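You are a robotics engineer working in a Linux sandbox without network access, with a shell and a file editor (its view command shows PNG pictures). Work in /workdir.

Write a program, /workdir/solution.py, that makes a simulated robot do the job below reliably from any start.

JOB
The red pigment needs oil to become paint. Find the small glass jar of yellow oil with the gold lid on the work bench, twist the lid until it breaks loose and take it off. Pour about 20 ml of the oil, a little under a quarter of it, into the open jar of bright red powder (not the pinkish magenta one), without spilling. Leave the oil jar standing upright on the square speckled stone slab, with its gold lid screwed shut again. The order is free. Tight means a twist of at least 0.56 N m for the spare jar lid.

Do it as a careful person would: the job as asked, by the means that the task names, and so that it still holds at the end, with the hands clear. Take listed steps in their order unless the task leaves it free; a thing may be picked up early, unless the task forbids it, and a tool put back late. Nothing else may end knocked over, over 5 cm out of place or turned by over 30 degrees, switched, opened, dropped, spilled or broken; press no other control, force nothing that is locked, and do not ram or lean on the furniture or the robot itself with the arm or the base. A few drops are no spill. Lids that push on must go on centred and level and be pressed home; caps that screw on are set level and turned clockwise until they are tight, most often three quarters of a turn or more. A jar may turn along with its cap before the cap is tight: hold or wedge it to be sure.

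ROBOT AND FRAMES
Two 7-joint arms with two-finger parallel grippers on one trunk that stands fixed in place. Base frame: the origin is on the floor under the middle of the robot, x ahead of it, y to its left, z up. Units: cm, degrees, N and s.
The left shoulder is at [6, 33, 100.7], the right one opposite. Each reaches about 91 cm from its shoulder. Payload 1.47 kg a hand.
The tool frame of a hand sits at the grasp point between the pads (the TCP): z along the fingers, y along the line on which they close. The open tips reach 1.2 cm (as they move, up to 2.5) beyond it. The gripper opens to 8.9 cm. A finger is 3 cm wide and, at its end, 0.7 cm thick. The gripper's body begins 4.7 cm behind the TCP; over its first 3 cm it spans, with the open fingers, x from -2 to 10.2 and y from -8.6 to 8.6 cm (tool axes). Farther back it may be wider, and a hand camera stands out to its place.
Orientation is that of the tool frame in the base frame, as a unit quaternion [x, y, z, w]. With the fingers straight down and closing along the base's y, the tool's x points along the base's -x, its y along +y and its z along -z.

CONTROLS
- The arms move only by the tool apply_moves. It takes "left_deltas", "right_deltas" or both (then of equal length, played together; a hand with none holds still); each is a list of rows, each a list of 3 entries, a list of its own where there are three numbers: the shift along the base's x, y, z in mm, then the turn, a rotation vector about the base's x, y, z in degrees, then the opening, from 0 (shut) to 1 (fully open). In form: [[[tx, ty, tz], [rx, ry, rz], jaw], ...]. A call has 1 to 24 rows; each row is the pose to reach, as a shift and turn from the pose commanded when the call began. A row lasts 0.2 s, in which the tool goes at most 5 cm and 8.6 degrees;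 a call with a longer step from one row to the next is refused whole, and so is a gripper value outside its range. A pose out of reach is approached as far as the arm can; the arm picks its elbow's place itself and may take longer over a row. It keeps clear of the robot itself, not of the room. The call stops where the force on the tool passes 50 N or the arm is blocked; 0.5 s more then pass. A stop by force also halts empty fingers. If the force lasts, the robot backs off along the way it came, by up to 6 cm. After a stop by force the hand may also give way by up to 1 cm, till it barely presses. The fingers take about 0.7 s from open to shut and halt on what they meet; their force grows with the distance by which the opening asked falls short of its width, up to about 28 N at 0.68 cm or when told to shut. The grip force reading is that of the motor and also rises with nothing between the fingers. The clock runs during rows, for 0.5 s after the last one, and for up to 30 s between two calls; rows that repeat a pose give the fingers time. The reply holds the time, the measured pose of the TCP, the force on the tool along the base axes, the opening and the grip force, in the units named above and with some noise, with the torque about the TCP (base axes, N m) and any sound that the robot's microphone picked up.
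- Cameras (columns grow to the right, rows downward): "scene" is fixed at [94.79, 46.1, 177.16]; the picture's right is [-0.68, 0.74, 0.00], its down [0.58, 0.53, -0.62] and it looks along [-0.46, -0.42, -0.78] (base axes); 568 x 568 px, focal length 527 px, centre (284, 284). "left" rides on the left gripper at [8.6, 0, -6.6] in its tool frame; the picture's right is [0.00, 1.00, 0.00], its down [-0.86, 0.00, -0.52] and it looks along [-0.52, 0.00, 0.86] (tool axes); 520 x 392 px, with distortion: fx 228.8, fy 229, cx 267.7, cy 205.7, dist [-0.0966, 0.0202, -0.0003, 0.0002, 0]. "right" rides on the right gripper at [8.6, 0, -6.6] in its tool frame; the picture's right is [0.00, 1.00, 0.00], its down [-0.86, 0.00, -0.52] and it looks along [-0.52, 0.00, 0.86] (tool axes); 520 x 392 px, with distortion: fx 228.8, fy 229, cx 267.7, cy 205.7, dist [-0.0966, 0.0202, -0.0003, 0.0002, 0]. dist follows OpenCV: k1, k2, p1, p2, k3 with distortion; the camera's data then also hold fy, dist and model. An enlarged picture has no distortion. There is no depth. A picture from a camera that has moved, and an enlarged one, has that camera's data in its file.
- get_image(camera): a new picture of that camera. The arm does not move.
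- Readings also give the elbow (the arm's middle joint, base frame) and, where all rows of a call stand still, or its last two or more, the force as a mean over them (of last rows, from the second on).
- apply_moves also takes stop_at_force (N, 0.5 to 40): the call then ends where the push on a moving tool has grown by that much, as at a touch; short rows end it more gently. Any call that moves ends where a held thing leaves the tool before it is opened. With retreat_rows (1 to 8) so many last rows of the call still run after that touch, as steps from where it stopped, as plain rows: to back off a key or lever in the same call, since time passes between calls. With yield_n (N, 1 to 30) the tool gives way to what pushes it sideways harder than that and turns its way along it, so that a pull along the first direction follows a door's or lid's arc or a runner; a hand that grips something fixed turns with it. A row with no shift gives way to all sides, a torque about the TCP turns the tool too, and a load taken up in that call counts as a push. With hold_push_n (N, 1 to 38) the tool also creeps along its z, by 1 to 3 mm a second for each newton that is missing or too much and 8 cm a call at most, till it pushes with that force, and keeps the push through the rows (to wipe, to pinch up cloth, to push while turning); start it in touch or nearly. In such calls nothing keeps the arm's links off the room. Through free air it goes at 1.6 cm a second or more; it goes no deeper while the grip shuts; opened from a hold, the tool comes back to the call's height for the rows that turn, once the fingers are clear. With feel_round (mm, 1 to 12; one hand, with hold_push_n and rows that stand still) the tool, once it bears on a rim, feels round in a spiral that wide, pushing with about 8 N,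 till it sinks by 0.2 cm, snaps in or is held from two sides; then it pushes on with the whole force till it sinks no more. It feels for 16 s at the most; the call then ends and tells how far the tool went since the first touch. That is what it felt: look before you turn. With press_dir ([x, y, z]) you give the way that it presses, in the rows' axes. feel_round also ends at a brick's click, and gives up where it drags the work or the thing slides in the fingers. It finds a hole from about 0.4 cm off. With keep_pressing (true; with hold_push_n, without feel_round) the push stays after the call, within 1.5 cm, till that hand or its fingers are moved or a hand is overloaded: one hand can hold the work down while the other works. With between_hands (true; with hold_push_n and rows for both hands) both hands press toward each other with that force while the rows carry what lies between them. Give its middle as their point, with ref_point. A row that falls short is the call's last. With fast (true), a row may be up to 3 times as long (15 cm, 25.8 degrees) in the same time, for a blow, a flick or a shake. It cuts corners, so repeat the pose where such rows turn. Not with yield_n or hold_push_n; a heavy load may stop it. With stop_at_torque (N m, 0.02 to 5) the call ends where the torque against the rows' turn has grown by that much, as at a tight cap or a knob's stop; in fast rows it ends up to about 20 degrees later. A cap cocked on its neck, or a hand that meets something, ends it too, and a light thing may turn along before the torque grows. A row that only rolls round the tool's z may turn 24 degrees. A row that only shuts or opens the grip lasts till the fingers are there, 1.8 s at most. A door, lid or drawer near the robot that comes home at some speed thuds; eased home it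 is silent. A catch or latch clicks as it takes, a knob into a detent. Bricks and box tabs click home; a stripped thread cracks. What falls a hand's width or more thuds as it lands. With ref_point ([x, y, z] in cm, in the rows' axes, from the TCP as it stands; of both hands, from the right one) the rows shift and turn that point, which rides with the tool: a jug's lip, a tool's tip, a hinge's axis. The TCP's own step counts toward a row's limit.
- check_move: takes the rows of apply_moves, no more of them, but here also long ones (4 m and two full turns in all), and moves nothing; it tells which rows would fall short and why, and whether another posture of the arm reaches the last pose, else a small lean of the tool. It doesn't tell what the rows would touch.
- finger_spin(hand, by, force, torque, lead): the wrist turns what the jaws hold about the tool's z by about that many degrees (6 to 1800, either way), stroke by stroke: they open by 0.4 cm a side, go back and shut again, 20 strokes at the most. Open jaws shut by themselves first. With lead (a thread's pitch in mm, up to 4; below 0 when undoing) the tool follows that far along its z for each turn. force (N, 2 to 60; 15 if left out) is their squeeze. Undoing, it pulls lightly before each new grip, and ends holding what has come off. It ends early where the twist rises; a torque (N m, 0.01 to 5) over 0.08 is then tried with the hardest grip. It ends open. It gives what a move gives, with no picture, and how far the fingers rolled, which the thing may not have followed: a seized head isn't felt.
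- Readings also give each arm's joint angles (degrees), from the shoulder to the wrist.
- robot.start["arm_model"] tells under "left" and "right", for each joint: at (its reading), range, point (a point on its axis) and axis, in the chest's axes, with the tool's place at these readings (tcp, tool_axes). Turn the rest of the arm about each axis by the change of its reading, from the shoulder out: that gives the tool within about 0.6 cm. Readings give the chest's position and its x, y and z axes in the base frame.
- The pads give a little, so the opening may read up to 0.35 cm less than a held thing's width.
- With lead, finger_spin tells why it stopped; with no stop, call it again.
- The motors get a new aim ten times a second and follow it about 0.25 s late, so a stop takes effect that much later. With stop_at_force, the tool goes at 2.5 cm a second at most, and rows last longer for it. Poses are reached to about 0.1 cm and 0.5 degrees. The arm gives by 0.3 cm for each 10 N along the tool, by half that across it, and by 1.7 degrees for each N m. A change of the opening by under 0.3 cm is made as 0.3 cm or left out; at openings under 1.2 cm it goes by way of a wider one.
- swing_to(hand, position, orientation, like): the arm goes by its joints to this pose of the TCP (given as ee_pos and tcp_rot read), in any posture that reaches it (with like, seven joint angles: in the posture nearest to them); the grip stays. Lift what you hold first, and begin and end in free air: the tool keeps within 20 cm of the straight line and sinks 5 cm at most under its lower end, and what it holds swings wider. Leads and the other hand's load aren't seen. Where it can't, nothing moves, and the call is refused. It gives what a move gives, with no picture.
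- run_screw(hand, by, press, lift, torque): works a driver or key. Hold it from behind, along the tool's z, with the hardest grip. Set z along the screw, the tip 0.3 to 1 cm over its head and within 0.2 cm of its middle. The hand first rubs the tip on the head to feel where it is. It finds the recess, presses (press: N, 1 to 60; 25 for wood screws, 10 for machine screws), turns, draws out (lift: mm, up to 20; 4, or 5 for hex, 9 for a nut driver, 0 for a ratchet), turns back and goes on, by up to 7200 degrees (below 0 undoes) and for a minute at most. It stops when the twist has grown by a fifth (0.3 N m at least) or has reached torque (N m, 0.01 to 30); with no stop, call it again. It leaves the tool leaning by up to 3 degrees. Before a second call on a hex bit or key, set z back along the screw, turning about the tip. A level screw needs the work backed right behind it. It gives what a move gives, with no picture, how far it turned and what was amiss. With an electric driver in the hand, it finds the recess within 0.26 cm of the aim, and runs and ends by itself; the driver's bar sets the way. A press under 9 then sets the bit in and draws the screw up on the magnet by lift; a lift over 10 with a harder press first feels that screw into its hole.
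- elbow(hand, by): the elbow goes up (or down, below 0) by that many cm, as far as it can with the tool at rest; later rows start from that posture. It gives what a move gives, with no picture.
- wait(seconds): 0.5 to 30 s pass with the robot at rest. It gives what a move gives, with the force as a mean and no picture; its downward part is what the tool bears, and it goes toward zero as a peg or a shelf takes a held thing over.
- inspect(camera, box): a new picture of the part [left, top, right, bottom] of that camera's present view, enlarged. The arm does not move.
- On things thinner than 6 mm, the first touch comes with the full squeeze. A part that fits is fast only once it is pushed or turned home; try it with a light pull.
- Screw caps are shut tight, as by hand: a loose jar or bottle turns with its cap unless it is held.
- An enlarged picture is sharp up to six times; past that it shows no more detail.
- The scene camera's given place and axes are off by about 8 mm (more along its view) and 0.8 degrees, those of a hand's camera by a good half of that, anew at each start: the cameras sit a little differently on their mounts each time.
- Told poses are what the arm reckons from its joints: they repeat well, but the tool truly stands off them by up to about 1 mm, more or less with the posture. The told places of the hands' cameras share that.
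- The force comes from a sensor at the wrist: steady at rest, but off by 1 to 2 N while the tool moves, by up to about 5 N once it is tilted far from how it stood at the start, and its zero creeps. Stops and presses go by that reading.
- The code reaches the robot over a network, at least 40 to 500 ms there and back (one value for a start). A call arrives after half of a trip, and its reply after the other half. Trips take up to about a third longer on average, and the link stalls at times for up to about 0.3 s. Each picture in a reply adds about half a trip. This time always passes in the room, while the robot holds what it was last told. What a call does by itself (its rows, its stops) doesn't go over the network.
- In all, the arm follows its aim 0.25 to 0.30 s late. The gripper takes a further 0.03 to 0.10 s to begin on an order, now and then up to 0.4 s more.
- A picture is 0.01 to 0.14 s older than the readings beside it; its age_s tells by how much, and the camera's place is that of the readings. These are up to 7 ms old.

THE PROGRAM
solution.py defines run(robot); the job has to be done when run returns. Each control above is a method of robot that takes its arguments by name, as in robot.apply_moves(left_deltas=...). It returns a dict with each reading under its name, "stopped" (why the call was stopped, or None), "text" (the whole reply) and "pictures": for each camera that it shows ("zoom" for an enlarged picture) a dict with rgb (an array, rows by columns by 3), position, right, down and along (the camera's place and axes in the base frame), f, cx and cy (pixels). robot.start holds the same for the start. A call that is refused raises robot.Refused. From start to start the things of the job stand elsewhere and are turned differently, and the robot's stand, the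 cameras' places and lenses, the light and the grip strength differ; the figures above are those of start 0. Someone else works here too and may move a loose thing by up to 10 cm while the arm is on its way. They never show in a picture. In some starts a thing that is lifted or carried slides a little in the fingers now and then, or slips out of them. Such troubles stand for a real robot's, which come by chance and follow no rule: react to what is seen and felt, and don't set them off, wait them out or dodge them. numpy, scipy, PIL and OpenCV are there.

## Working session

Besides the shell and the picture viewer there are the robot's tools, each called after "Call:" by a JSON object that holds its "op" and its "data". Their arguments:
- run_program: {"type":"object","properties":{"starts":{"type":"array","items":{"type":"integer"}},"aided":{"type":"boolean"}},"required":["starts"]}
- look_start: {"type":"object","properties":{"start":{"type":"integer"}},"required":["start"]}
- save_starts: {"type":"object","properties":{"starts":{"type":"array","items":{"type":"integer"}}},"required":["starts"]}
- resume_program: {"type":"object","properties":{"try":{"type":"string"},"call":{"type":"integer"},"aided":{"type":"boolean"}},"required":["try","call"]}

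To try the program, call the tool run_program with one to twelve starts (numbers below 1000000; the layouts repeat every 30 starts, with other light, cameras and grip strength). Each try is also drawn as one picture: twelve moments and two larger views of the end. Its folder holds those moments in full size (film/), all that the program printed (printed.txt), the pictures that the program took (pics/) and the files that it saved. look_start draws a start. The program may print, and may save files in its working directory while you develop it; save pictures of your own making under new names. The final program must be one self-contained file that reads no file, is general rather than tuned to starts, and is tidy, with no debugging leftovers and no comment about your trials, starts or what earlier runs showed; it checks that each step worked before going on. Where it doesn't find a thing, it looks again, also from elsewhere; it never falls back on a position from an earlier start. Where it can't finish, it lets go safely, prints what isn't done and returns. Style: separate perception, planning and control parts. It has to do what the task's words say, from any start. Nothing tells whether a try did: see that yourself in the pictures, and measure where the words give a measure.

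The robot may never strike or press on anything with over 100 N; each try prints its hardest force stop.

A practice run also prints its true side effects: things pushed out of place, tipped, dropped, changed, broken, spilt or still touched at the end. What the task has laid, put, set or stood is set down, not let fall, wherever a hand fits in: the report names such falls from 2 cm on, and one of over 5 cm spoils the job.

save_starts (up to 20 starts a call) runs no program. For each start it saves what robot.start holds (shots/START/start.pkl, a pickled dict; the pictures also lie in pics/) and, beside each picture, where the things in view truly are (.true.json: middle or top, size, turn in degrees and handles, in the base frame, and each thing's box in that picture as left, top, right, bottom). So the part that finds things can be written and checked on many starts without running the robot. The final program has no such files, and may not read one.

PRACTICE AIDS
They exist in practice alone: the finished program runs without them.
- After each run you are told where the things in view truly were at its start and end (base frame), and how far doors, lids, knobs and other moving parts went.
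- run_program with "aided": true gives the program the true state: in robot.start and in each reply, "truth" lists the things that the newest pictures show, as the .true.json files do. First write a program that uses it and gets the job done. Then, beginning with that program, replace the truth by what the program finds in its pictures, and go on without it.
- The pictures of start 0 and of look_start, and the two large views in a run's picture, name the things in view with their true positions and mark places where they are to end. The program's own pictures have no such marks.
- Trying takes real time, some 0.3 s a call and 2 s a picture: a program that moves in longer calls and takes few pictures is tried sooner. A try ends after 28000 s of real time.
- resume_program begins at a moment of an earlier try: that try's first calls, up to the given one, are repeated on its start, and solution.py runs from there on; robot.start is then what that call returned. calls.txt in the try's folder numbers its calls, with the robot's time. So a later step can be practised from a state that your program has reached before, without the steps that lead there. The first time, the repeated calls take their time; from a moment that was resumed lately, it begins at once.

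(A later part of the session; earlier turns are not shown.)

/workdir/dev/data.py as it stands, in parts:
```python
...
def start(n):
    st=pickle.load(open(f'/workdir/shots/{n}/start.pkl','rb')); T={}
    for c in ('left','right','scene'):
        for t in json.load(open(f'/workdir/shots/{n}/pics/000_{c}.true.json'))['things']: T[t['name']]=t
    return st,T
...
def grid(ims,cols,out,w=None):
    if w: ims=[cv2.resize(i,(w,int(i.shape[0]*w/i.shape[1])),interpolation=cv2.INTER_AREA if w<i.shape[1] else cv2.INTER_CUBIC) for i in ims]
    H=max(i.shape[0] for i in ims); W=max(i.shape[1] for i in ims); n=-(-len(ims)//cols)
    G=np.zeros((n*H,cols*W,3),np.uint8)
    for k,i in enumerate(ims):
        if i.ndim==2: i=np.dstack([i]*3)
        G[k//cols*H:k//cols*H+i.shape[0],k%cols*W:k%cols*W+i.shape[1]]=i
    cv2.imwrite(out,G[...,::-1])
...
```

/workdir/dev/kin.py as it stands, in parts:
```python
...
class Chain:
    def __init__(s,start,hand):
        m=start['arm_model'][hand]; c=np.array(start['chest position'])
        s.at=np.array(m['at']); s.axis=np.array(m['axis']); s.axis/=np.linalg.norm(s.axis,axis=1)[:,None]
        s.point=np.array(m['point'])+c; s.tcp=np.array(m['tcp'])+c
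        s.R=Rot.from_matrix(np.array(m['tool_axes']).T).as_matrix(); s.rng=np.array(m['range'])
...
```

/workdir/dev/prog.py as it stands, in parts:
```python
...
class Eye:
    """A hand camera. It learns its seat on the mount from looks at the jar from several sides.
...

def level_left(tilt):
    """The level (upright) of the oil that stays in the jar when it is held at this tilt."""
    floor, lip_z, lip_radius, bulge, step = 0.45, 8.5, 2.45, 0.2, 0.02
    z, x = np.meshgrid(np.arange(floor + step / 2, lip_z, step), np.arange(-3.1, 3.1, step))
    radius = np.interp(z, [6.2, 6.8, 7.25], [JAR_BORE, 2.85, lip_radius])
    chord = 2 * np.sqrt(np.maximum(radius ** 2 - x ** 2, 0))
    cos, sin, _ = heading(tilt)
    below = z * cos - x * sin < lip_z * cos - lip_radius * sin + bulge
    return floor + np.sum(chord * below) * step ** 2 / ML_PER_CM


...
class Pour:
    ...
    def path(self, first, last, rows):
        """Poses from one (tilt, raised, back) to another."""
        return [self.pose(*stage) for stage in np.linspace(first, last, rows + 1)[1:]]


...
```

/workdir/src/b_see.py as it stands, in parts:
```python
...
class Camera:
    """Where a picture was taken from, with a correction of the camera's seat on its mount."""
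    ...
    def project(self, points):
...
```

```bash
cd /workdir; cat dev/aided.py | head -220
```

```text
from lib import *
SH={'left':np.array([6,33.]),'right':np.array([6,-33.])}
def azim(v): return np.degrees(np.arctan2(v[1],v[0]))
def segd(p,a,b):
    t=np.clip((p-a)@(b-a)/max((b-a)@(b-a),1e-9),0,1); return np.linalg.norm(a+t*(b-a)-p)
class A(B):
    def __init__(s,robot):
        super().__init__(robot); s.known={t['name']:t for t in s.truth}; s.ch={h:Chain(robot.start,h) for h in SH}; s.rel={}; s.n=0; s.saved=[]
    def call(s,name,**k):
        r=getattr(s.r,name)(**k); s.n+=1
        if 'left_ee_pos' in r: s.last=r
        if r.get('stopped'): print('  STOP',s.n,name,r['stopped'][:110])
        std=('time_s','left_','right_','chest','stopped in','taken')
        ex=[l for l in r['text'].split('\n') if not l.startswith(std) and 'joints allow' not in l and 'times; it has' not in l]
        if ex: print('  ',s.n,name,ex)
        for t in r.get('truth') or []:
            o=s.known.get(t['name'])
            if o and t['name'] not in('spare jar','spare jar lid') and np.linalg.norm(np.array(o['centre'])-t['centre'])>.25: print('  MOVED',s.n,s.last['time_s'],t['name'],o['centre'],t['centre'])
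            s.known[t['name']]=t
        if 'left_ee_pos' in r:
          for h,(n,ref,t0) in list(s.rel.items()):
            p,R=s.pose(h); v=R.T@(np.array(s.known[n]['centre'])-p)
            if np.linalg.norm(v-ref)>0.2:
                print('  SLIDE call',s.n,'t',r['time_s'],'held since',t0,h,n,'by',v-ref,'tilt',s.known[n]['tilt'],'w',r[h+'_grip_width'],'z',s.known[n]['foot_top_z']); s.rel[h]=(n,v,t0)
        for c,p in r.get('pictures',{}).items():
            s.saved.append(dict(pic=p,cam=k.get('camera'),tag=getattr(s,'tag',''),known=dict(s.known),last={a:b for a,b in s.last.items() if a not in('pictures','truth','text')}))
        return r
    def hold(s,h,n):
        p,R=s.pose(h); s.rel[h]=(n,R.T@(np.array(s.known[n]['centre'])-p),s.last['time_s'])
    def xy(s,n): return np.array(s.known[n]['centre'][:2])
    def snap(s,c,tag): s.tag=tag; return s.pic(c)
def job(robot):
    b=A(robot)
    try: steps(b)
    finally: pickle.dump(dict(start={k:v for k,v in robot.start.items()},shots=b.saved),open('shots.pkl','wb'))
def carry(b,h,goal,zgoal):
    for k in range(3):
        J=b.xy('spare jar'); a0=azim(J-SH[h]); R=side(a0,75); p=np.r_[J,112]
        if k==0:
            q,e=b.ch[h].ik(p,R,[a0*(1 if h=='right' else -1),15,0,80,0,60,0]); b.swing(h,p,R,q)
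        else: b.move(h,p,R)
        b.snap(h,'top')
        if np.linalg.norm(J-b.xy('spare jar'))<.2: break
        print('  jar was moved',J,b.xy('spare jar'))
    z0=b.known['spare jar']['foot_top_z'][0]
    b.move(h,np.r_[J,z0+13]-hd(a0)*1.5,R); b.snap(h,'near')
    b.move(h,np.r_[J,z0+6.1],R,step=1.5); b.shift(h,[0,0,0],grip=0); b.show(h,'grip'); b.hold(h,'spare jar'); b.snap(h,'held')
    up=max(z0,zgoal)+1.8+6.1
    b.move(h,np.r_[J,up],R,step=1)
    red=b.xy('red pigment jar'); way=[goal]
    if segd(red,J,goal)<13:
        c=[np.array([x,y]) for x in range(34,62,2) for y in range(-40,15,2)]
        way=[max(c,key=lambda w:min(13,segd(red,J,w),segd(red,w,goal))*10-np.linalg.norm(w-J)-np.linalg.norm(w-goal)),goal]
    for w in way: b.move(h,np.r_[w,up],side(azim(w-SH[h]),75),step=2.5)
    b.snap(h,'carried')
    b.shift(h,[0,0,zgoal+6.1-up-0.5],n=12,stop_at_force=3); b.show(h,'down'); b.rel.pop(h)
    b.shift(h,[0,0,0],grip=1); b.shift(h,[0,0,16],n=6); b.snap(h,'placed'); print(b.known['spare jar'])
def steps(b):
    J=b.xy('spare jar'); red=b.xy('red pigment jar')
    c=[(np.array([x,y]),az) for x in range(42,53,2) for y in range(-6,8,2) for az in (50,55,60,65,70)]
    W,az=max(c,key=lambda c:min(17,segd(red,c[0],c[0]-hd(c[1])[:2]*35))*10-np.linalg.norm(c[0]-[46,0])-.2*abs(c[1]-62))
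    print('W',W,az,'jar',J,'red',red)
    h='right' if J[1]<-3 else 'left'
    b.move('left' if h=='right' else 'right',[36,28,122] if h=='right' else [34,-30,122])
    carry(b,h,W*1.,86)
    if h=='left': b.move('left',[42,24,116])
    J=b.xy('spare jar'); R=side(az,8); d=hd(az); g=np.r_[J,90.7]-d*0.8
    p=g-d*12+[0,0,14]
    q,e=b.ch['right'].ik(p,R,[15,0,0,150,118,62,-150]); b.swing('right',p,R,q); b.show('right','pre')
    pr=b.snap('right','far'); b.zoom('right',pr,np.r_[J,91],50)
    b.move('right',g-d*12,R); pr=b.snap('right','low'); b.zoom('right',pr,np.r_[J,91],75)
    J=b.xy('spare jar'); g=np.r_[J,90.7]-d*0.8
    b.move('right',g,R,step=1.5); b.shift('right',[0,0,0],grip=0); b.snap('right','gripped'); b.show('right','grip')
    J=b.xy('spare jar'); p=np.r_[J,108]
    q,e=b.ch['left'].ik(p,down(az),[30,15,0,75,0,88,100]); b.swing('left',p,down(az),q); b.snap('left','overlid')
    b.move('left',np.r_[J,99],down(az),grip=.85); b.snap('left','overlid2')
    b.move('left',np.r_[J,96],down(az-50),step=1); b.shift('left',[0,0,0],grip=0)
    r=b.shift('left',[0,0,.38],[0,0,104],n=20); b.show('left','turned'); print(b.known['spare jar lid'])
    r=b.shift('left',[0,0,1.5],n=10,stop_at_force=4); b.hold('left','spare jar lid')
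    b.move('left',np.r_[J,100],down(az)); b.snap('left','lidheld'); b.snap('right','lidover')
    b.move('left',np.r_[J+d[:2]*5,106],down(az)); b.move('left',np.r_[J+[-2,18],106],down(az))
    b.snap('right','open'); b.call('inspect',camera='right',box=[150,150,390,331])
    b.hold('right','spare jar')
    p0,R0=b.pose('right'); u=hd(az-90); J3=np.array(b.known['spare jar']['centre'])
    lip=R0.T@(J3+[0,0,4.3]+u*2.6-p0)
    def pose(t,up=0):
        Rr=rot(d,t)@R0
        return np.r_[b.xy('red pigment jar'),97.5]-u*0.7+[0,0,4.2+up+max(0,(66-t))*0.12]-Rr@lip,Rr
    b.move('right',p0+[0,0,18],step=2.5); b.snap('right','lifted'); b.move('right',*pose(0,4),step=2.5); b.snap('right','pre0')
    path(b,'right',[pose(a,4+a/15) for a in np.linspace(0,45,9)[1:]]); b.snap('right','pre45'); b.show('right','45')
    path(b,'right',[pose(a,(72-a)/27*7) for a in np.linspace(45,72,15)[1:]]); b.show('right','72')
    b.call('wait',seconds=6); b.snap('right','pouring')
    path(b,'right',[pose(a,(72-a)/18) for a in np.linspace(72,0,14)[1:]]); b.snap('right','after')
    b.move('right',p0+[0,0,18],R0,step=2.5); b.move('right',p0+[0,0,2.5],R0,step=2.5); b.snap('right','back')
    b.shift('right',[0,0,-2.6],n=13,stop_at_force=3); b.show('right','set'); b.rel.pop('right')
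    b.shift('right',[0,0,0],grip=.9); print(b.known['spare jar']); b.move('right',p0,R0); b.shift('right',[0,0,0],grip=0)
    b.snap('right','reseated'); b.call('inspect',camera='right',box=[150,150,390,331])
    J=b.xy('spare jar'); pl,Rl=b.pose('left'); off=Rl.T@(np.array(b.known['spare jar lid']['centre'])-pl); print('lid off',off,b.known['spare jar lid'])
    Rl=down(az+50); b.move('left',np.r_[J+d[:2]*5,106],down(az)); b.move('left',np.r_[J,100],down(az)); b.snap('left','lidback'); b.snap('right','lidback')
    b.move('left',np.r_[J,96.3]-Rl@off,Rl)
    b.shift('left',[0,0,-2.2],n=15,stop_at_force=4); b.show('left','touch'); b.rel.pop('left'); print(b.known['spare jar lid'])
    for k in range(4):
        r=b.shift('left',[0,0,-.37],[0,0,-100],n=24,stop_at_torque=0.75,hold_push_n=5); b.show('left','screw'); print(b.known['spare jar lid'])
        b.shift('left',[0,0,0],grip=.82)
        if r['stopped']: break
        b.move('left',np.r_[J,95.9],down(az+50)); b.shift('left',[0,0,0],grip=0)
    b.move('left',np.r_[J,99],down(az),grip=1); b.move('left',np.r_[J,112],down(az))
    b.shift('right',[0,0,0],grip=1); b.shift('right',-d*10+[0,0,1],n=5); b.shift('right',[-3,-8,18],n=6)
    carry(b,'left',b.xy('granite grinding slab'),88)
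```

```bash
cd /workdir; python3 - <<'E'
import pickle
d=pickle.load(open('runs/014_start4/shots.pkl','rb'))['shots']
for s in d:
    k=s['known']
    if s['n']>50: print(s['n'],s['tag'],k['spare jar']['centre'],k['spare jar']['yaw'],k['spare jar']['tilt'],k['spare jar lid']['centre'],k['spare jar lid']['yaw'],s['last']['right_ee_pos'],s['last']['right_grip_width'])
print(d[-1]['known']['spare jar lid'])
E
cat runs/014_start4/printed.txt; ls runs; cat runs/013_start1/log.txt | tail -30
```

```text
52 _close [46.1, 0.0, 90.3] 12.0 0 [46.1, 0.0, 94.3] 12.0 [45.7, -0.79, 90.72] 6.55
55 find_lid [46.0, 0.0, 90.3] 12.0 0 [46.0, 0.0, 94.3] 12.0 [45.69, -0.8, 90.71] 6.55
57 find_lid [46.0, 0.0, 90.3] 12.0 0 [46.0, 0.0, 94.3] 12.0 [45.69, -0.8, 90.71] 6.55
59 find_lid [46.0, 0.0, 90.3] 12.0 0 [46.0, 0.0, 94.3] 12.0 [45.69, -0.8, 90.71] 6.55
67 _lid_in_hand [46.0, 0.0, 90.3] 12.0 0 [46.0, 0.0, 94.3] 12.0 [45.69, -0.79, 90.71] 6.55
75 read_level [46.0, 0.0, 90.3] 12.0 0 [43.7, 18.6, 101.6] 62.0 [45.69, -0.8, 90.71] 8.88
76 read_level [46.0, 0.0, 90.3] 12.0 0 [43.7, 18.6, 101.6] 62.0 [45.69, -0.8, 90.71] 8.88
78 read_level [46.0, 0.0, 90.3] 12.0 0 [43.7, 18.6, 101.6] 62.0 [45.72, -0.83, 93.64] 8.88
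79 read_level [46.0, 0.0, 90.3] 12.0 0 [43.7, 18.6, 101.6] 62.0 [45.72, -0.83, 93.64] 8.88
81 read_level [46.0, 0.0, 90.3] 12.0 0 [43.7, 18.6, 101.6] 62.0 [45.68, -0.79, 95.72] 8.88
82 read_level [46.0, 0.0, 90.3] 12.0 0 [43.7, 18.6, 101.6] 62.0 [45.68, -0.79, 95.72] 8.88
89 _close [46.0, 0.0, 90.3] 12.0 0 [43.7, 18.6, 101.6] 62.0 [45.7, -0.78, 90.65] 6.55
90 _close [46.0, 0.0, 90.3] 12.0 0 [43.7, 18.6, 101.6] 62.0 [45.7, -0.78, 90.65] 6.55
91 look [46.0, 0.0, 90.3] 12.0 0 [43.7, 18.6, 101.6] 62.0 [45.7, -0.78, 90.65] 6.55
92 look [46.0, 0.0, 90.3] 12.0 0 [43.7, 18.6, 101.6] 62.0 [45.7, -0.78, 90.65] 6.55
93 look [46.0, 0.0, 90.3] 12.0 0 [43.7, 18.6, 101.6] 62.0 [45.7, -0.78, 90.65] 6.55
95 _jar_is_firm [46.0, 0.1, 92.3] 12.0 0 [43.7, 18.6, 101.6] 62.0 [45.67, -0.7, 92.64] 6.55
101 _see_red_jar [55.1, -26.7, 110.9] 22.0 45 [43.7, 18.6, 101.6] 62.0 [55.0, -27.56, 111.18] 6.55
103 _see_red_jar [58.3, -20.1, 110.0] 22.0 45 [43.7, 18.6, 101.6] 62.0 [58.2, -20.99, 110.28] 6.55
104 _jar_is_firm [58.3, -20.1, 110.0] 22.0 45 [43.7, 18.6, 101.6] 62.0 [58.2, -20.99, 110.28] 6.55
119 read_level [46.0, 0.1, 90.3] 12.0 0 [43.7, 18.6, 101.6] 62.0 [45.73, -0.66, 90.66] 8.88
120 read_level [46.0, 0.1, 90.3] 12.0 0 [43.7, 18.6, 101.6] 62.0 [45.73, -0.66, 90.66] 8.88
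122 read_level [46.0, 0.1, 90.3] 12.0 0 [43.7, 18.6, 101.6] 62.0 [45.65, -0.76, 93.76] 8.88
123 read_level [46.0, 0.1, 90.3] 12.0 0 [43.7, 18.6, 101.6] 62.0 [45.65, -0.76, 93.76] 8.88
125 read_level [46.0, 0.1, 90.3] 12.0 0 [43.7, 18.6, 101.6] 62.0 [45.63, -0.76, 95.68] 8.88
126 read_level [46.0, 0.1, 90.3] 12.0 0 [43.7, 18.6, 101.6] 62.0 [45.63, -0.76, 95.68] 8.88
131 _close [46.1, 0.1, 90.3] 12.0 0 [43.7, 18.6, 101.6] 62.0 [45.74, -0.65, 90.72] 6.55
132 _close [46.1, 0.1, 90.3] 12.0 0 [43.7, 18.6, 101.6] 62.0 [45.74, -0.65, 90.72] 6.55
135 _lid_in_hand [46.1, 0.1, 90.3] 12.0 0 [46.1, 0.2, 97.2] 112.0 [45.74, -0.65, 90.72] 6.55
212 _lid_in_hand [46.3, -0.3, 90.3] 1.0 0 [46.0, 0.3, 97.0] 112.0 [45.84, -0.93, 90.73] 6.55
{'name': 'spare jar lid', 'centre': [46.0, 0.3, 97.0], 'size': [6.2, 6.1, 1.0], 'yaw': 112.0, 'tilt': 1, 'foot_top_z': [96.5, 97.6]}
poured 24.9 ml
Stopped: the lid did not come off.
Not done: screw the lid shut; stand the jar on the slab.
END calls 319 sim 453.2 real 963 pics 57

003_start1
004_start25
005_start25
006_start25
007_start25
008_start25
009_start25
010_start25
011_start1
011_start3
012_start0
012_start11
012_start13
012_start17
012_start2
012_start22
012_start25
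012_start28
012_start7
012_start9
013_start1
014_start4
 left t 55.2 p [42.02, 20.09, 106.02] q [0.887, 0.462, -0.003, 0.002] F [-0.2, 0.3, -0.2] T [-0.04, -0.03, 0.0] w 6.04 g 24.9 J [25.2, -18.8, -4.8, 120.6, -1.2, 78.2, 75.9]
 right t 55.2 p [43.63, 1.5, 90.69] q [0.67, 0.349, 0.581, -0.303] F [0.7, -1.1, 0.8] T [-0.04, -0.02, 0.08] w 6.69 g 27.8 J [14.9, 3.8, 19.6, 152.0, 156.1, 58.8, -171.4]
   23 apply_moves ["right hand out of reach, approached as far as the arm can: row 3 (row 3: the arm would meet the robot's body; short by 0.8 cm and 0.0 degrees)"]
  MOVED 62 166.7 dried dye root [76.2, -23.8, 95.2] [75.6, -23.3, 95.1]
  MOVED 62 166.7 dried dye root [75.6, -23.3, 95.1] [76.2, -23.8, 95.2]
  MOVED 63 166.7 dried dye root [76.2, -23.8, 95.2] [75.6, -23.3, 95.1]
  MOVED 63 166.7 dried dye root [75.6, -23.3, 95.1] [76.2, -23.8, 95.2]
```

View /workdir/runs/014_start4/film.png

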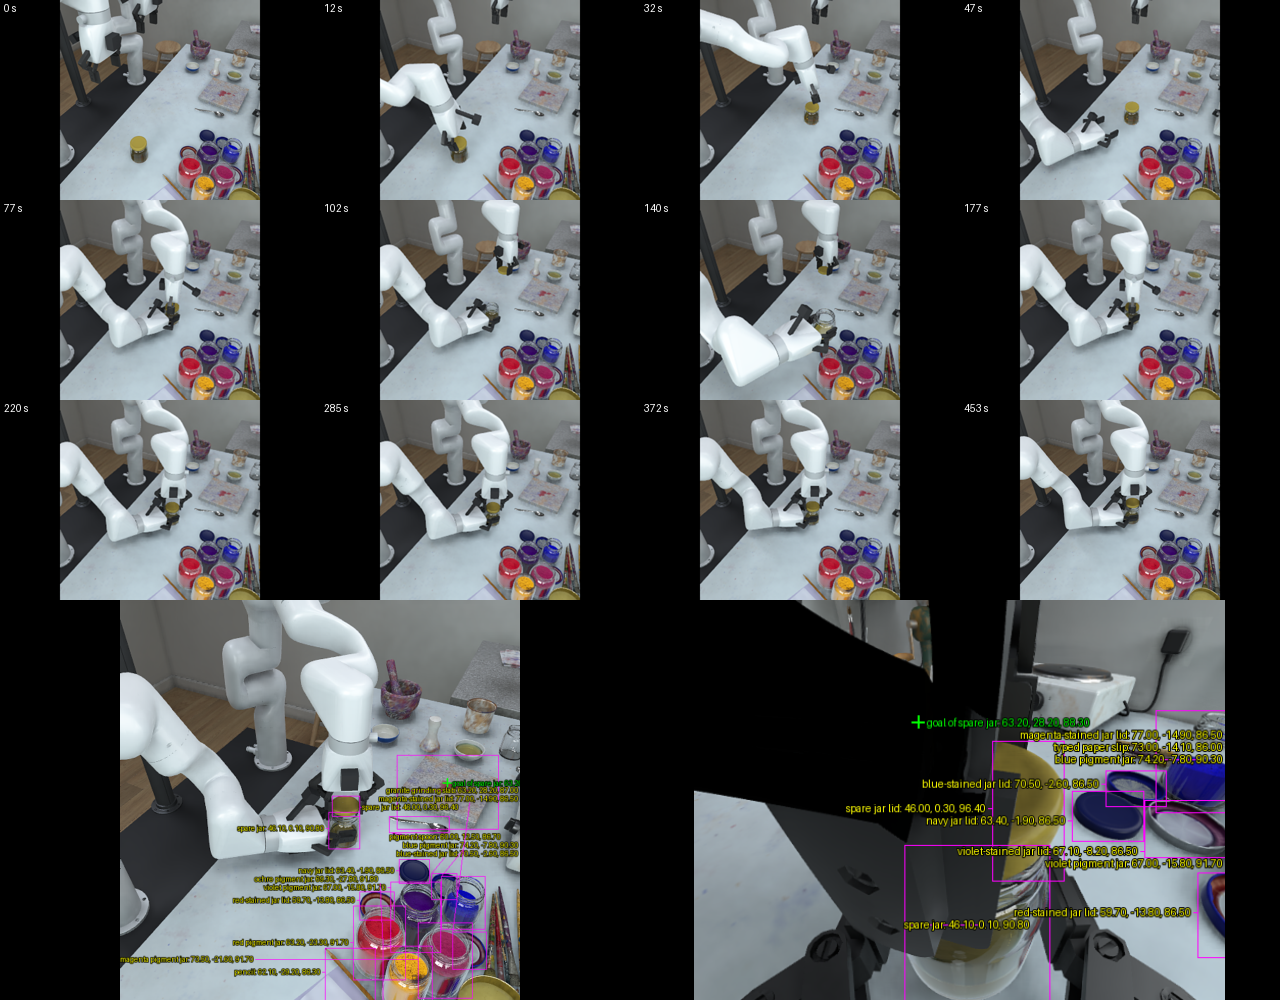

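```bash
cd /workdir; cat dev/t_red.py; cat dev/data.py; cat dev/build.sh
```

```text
import sys,time; sys.path.insert(0,'/workdir/dev')
from t_fit import *
M=pickle.load(open('/workdir/dev/mounts.pkl','rb')); ims=[]; E={}
if len(sys.argv)>1: r0,z0,r1,z1=map(float,sys.argv[1:5]); POWDER=POWDER._replace(rings=[(r0,z0),(r1,z1)])
for name,d in runs():
    L=[dict(pic=d['start']['pictures'][c],cam=c,tag='start',known=d['shots'][-1]['known']) for c in ('left','right')]+d['shots']
    for s in L:
        p=s['pic']; t=s['tag']; h=s['cam']; R=np.array(s['known']['red pigment jar']['centre'])
        if 'dist' not in p or t not in('start','top','placed','far','pre45','pouring','lifted'): continue
        e=Eye(); e.mount=M[name,h]; e._covariance*=.01
        u,v=Camera(p,e.mount).project(R)
        if not(0<u<520 and 0<v<392): continue
        g=find_red_jar([Sight(p,e.mount)])
        if g is None: E.setdefault(t+' none',[]).append([0,0,0]); continue
        f=e.fit(p,POWDER,at(g,BENCH_Z),spread=(3,3,.3,.05,.05),reach=2.5)
        E.setdefault(t,[]).append([gap(g,R),gap(f.centre,R),f.support]); ims.append(draw(p,e,POWDER,f,t+' %.1f %.1f'%(gap(g,R),gap(f.centre,R))))
for k,v in E.items(): print(k,len(v),np.median(v,0),np.max(v,0),np.min(v,0))
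grid(ims[:63],9,'/workdir/pics/m1.png',210)
import pickle, json, glob, numpy as np, cv2
def start(n):
    st=pickle.load(open(f'/workdir/shots/{n}/start.pkl','rb')); T={}
    for c in ('left','right','scene'):
        for t in json.load(open(f'/workdir/shots/{n}/pics/000_{c}.true.json'))['things']: T[t['name']]=t
    return st,T
def runs(pat='01[12]_start*'):
    for f in sorted(glob.glob(f'/workdir/runs/{pat}/shots.pkl')): yield f.split('/')[-2],pickle.load(open(f,'rb'))
def grid(ims,cols,out,w=None):
    if w: ims=[cv2.resize(i,(w,int(i.shape[0]*w/i.shape[1])),interpolation=cv2.INTER_AREA if w<i.shape[1] else cv2.INTER_CUBIC) for i in ims]
    H=max(i.shape[0] for i in ims); W=max(i.shape[1] for i in ims); n=-(-len(ims)//cols)
    G=np.zeros((n*H,cols*W,3),np.uint8)
    for k,i in enumerate(ims):
        if i.ndim==2: i=np.dstack([i]*3)
        G[k//cols*H:k//cols*H+i.shape[0],k%cols*W:k%cols*W+i.shape[1]]=i
    cv2.imwrite(out,G[...,::-1])
def label(im,t):
    im=np.ascontiguousarray(im); cv2.putText(im,str(t),(3,14),0,0.5,(0,0,0),3); cv2.putText(im,str(t),(3,14),0,0.5,(255,255,0),1); return im
cd /workdir; cat src/*.py > dev/prog.py
```

```bash
cd /workdir; python3 dev/t_red.py; python3 - <<'E'
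import sys; sys.path.insert(0,'dev')
from t_fit import *
d=pickle.load(open('runs/014_start4/shots.pkl','rb'))['shots']
ims=[]
for s in d:
    if s['tag']=='_see_red_jar':
        p=s['pic']; e=Eye(); e.mount=np.array([-0.03,-0.08,0.49,-0.29,0.33,0.03]); e._covariance*=.01
        R=np.array(s['known']['red pigment jar']['centre']); print(s['known']['red pigment jar'])
        im=np.ascontiguousarray(cv2.resize(p['rgb'],None,fx=2,fy=2,interpolation=cv2.INTER_CUBIC))
        for r,z in ((3.75,5),(3.75,7.3),(4.15,0),(3.5,11.5)):
            a=np.radians(np.arange(0,360,10)); P=np.c_[R[0]+r*np.cos(a),R[1]+r*np.sin(a),np.full(36,86+z)]
            for u,v in Camera(p,e.mount).project(P): cv2.circle(im,(int(u*2+.5),int(v*2+.5)),1,(0,255,0),-1)
        ims.append(im)
grid(ims,2,'pics/m2.png')
E
```

```text
start 23 [1.03 1.   0.77] [1.76 4.87 1.  ] [0.57 0.11 0.29]
top 11 [1.38 0.65 0.84] [1.86 2.01 1.  ] [0.7  0.34 0.27]
placed 5 [1.25 0.56 0.41] [3.19 2.97 0.71] [0.68 0.2  0.05]
pre45 12 [1.78 2.08 0.46] [2.17 2.36 0.58] [1.55 1.15 0.29]
pouring 3 [3.77 4.6  0.36] [3.96 4.68 0.39] [3.74 4.09 0.36]
start none 1 [0. 0. 0.] [0 0 0] [0 0 0]
far 1 [3.23 1.35 0.75] [3.23 1.35 0.75] [3.23 1.35 0.75]
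far none 1 [0. 0. 0.] [0 0 0] [0 0 0]
{'name': 'red pigment jar', 'centre': [63.2, -23.3, 91.7], 'size': [8.3, 8.3, 11.5], 'yaw': -90.0, 'tilt': 0, 'foot_top_z': [86.0, 97.5]}
{'name': 'red pigment jar', 'centre': [63.2, -23.3, 91.7], 'size': [8.3, 8.3, 11.5], 'yaw': -90.0, 'tilt': 0, 'foot_top_z': [86.0, 97.5]}
```

View /workdir/pics/m2.png

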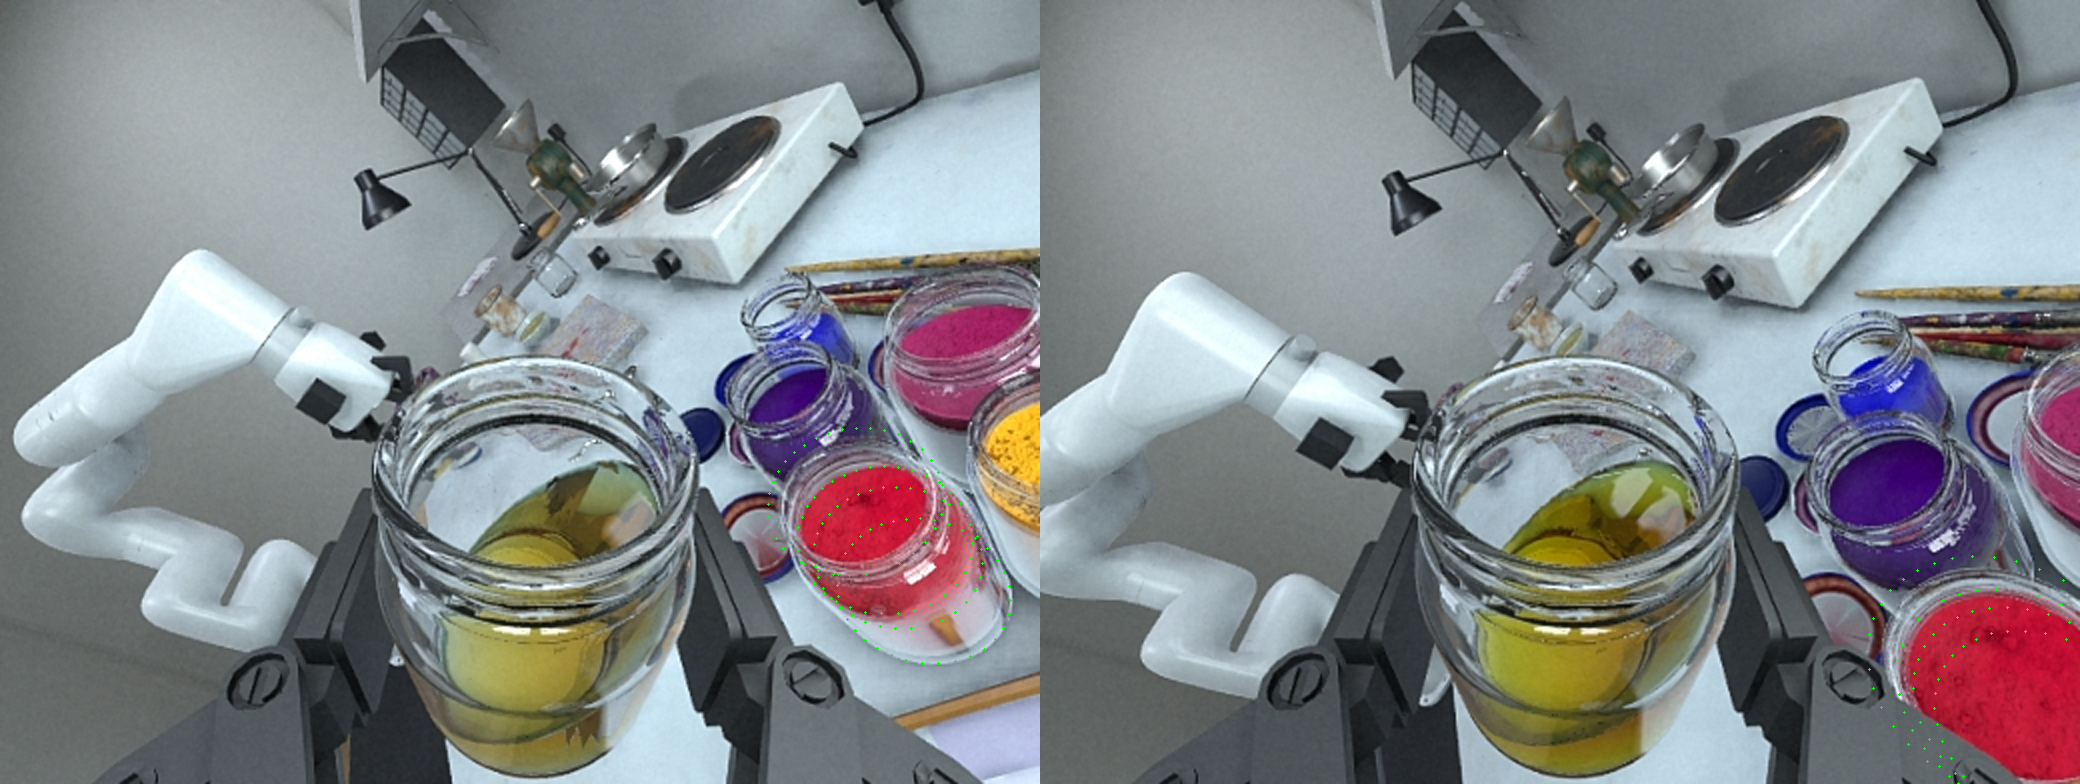

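```bash
cd /workdir; grep -rh -i "every row\|fall short\|falls short" runs/*/log.txt runs/*/printed.txt | cut -c1-260 | sort | uniq -c | sort -rn | head -8; python3 - <<'E'
import sys; sys.path.insert(0,'dev')
import re
src=open('dev/prog.py').read()
for b in (0.2,0.1,0.05,0.0):
    g={}; exec(src.replace('2.45, 0.2, 0.02','2.45, %s, 0.02'%b),g); print(b,[round(g['level_left'](t),3) for t in (66,70,71,72.11)])
import pickle
st=pickle.load(open('shots/0/start.pkl','rb'))
for h in ('left','right'): print([j['range'] for j in st['arm_model'][h]['joints']] if 'joints' in st['arm_model'][h] else st['arm_model'][h])
import numpy as np
print(np.array([pickle.load(open(f'shots/{n}/start.pkl','rb'))['left_ee_pos']+pickle.load(open(f'shots/{n}/start.pkl','rb'))['right_ee_pos'] for n in range(0,30,4)]))
E
```

```text
      1 {'stopped': None, 'text': 'left hand would fall short: row 1 (row 1: the arm is stretched; short by 35.1 cm and 0.0 degrees; no clear posture reaches the last pose from here)', 'left hand would fall short': 'row 1 (row 1: the arm is stretched; short by 35.1 cm
      1 98 90 every row is in reach
      1 98 60 every row is in reach
      1 98 45 every row is in reach
      1 98 30 every row is in reach
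      1 98 20 every row is in reach
      1 98 0 every row is in reach
      1 98 -90 every row is in reach
0.2 [np.float64(3.625), np.float64(3.097), np.float64(2.969), np.float64(2.83)]
0.1 [np.float64(3.468), np.float64(2.946), np.float64(2.82), np.float64(2.682)]
0.05 [np.float64(3.39), np.float64(2.871), np.float64(2.746), np.float64(2.609)]
0.0 [np.float64(3.313), np.float64(2.797), np.float64(2.673), np.float64(2.538)]
{'at': [32.31, -4.01, 6.66, 81.03, 0.46, 102.99, -140.87], 'range': [[-175.0, 175.0], [-116.0, 118.0], [-175.0, 175.0], [-3.0, 181.0], [-175.0, 175.0], [-95.0, 178.0], [-175.0, 175.0]], 'point': [[6.0, 33.0, 0.0], [6.0, 33.0, 0.0], [4.27, 34.09, 29.23], [8.34, 30.8, 29.59], [32.87, 10.81, 44.82], [32.87, 10.81, 44.82], [38.77, 6.03, 35.11]], 'axis': [[0.0, 0.0, -1.0], [0.5345, 0.8452, 0.0], [0.0591, -0.0374, -0.9976], [0.6286, 0.7777, 0.0081], [-0.7568, 0.6141, -0.2241], [0.63, 0.7766, 0.0004], [0.0003, -0.0007, 1.0]], 'slides': [False, False, False, False, False, False, False], 'tcp': [38.76, 6.04, 20.13], 'tool_axes': [[-1.0, -0.0013, 0.0003], [-0.0013, 1.0, 0.0007], [-0.0003, 0.0007, -1.0]]}
{'at': [76.72, -38.96, -26.56, 96.39, -18.61, 118.19, -133.56], 'range': [[-175.0, 175.0], [-116.0, 118.0], [-175.0, 175.0], [-3.0, 181.0], [-175.0, 175.0], [-95.0, 178.0], [-175.0, 175.0]], 'point': [[6.0, -33.0, 0.0], [6.0, -33.0, 0.0], [1.77, -50.93, 22.78], [4.89, -47.92, 25.73], [25.09, -30.26, 48.39], [25.09, -30.26, 48.39], [30.33, -24.75, 38.69]], 'axis': [[0.0, 0.0, 1.0], [-0.9732, 0.2298, 0.0], [-0.1445, -0.612, 0.7775], [-0.7907, 0.5439, 0.2812], [0.6074, 0.6387, 0.4724], [-0.7246, 0.6892, -0.0001], [0.0002, 0.0, -1.0]], 'slides': [False, False, False, False, False, False, False], 'tcp': [30.33, -24.75, 23.71], 'tool_axes': [[-1.0, 0.0002, -0.0002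], [0.0002, 1.0, 0.0], [0.0002, 0.0, -1.0]]}
[[ 38.76   6.02 120.84  30.34 -24.76 124.41]
 [ 31.37   6.61 125.3   32.9  -21.3  121.68]
 [ 30.14  10.9  126.36  32.87 -21.32 122.22]
 [ 31.66   4.69 118.6   33.15 -20.95 122.54]
 [ 34.92  17.76 124.14  36.76 -13.18 122.75]
 [ 31.99  -1.16 118.51  31.69 -33.71 125.23]
 [ 30.6    9.45 129.39  30.71 -24.21 128.13]
 [ 32.84  21.25 126.4   30.14 -10.82 127.64]]
```

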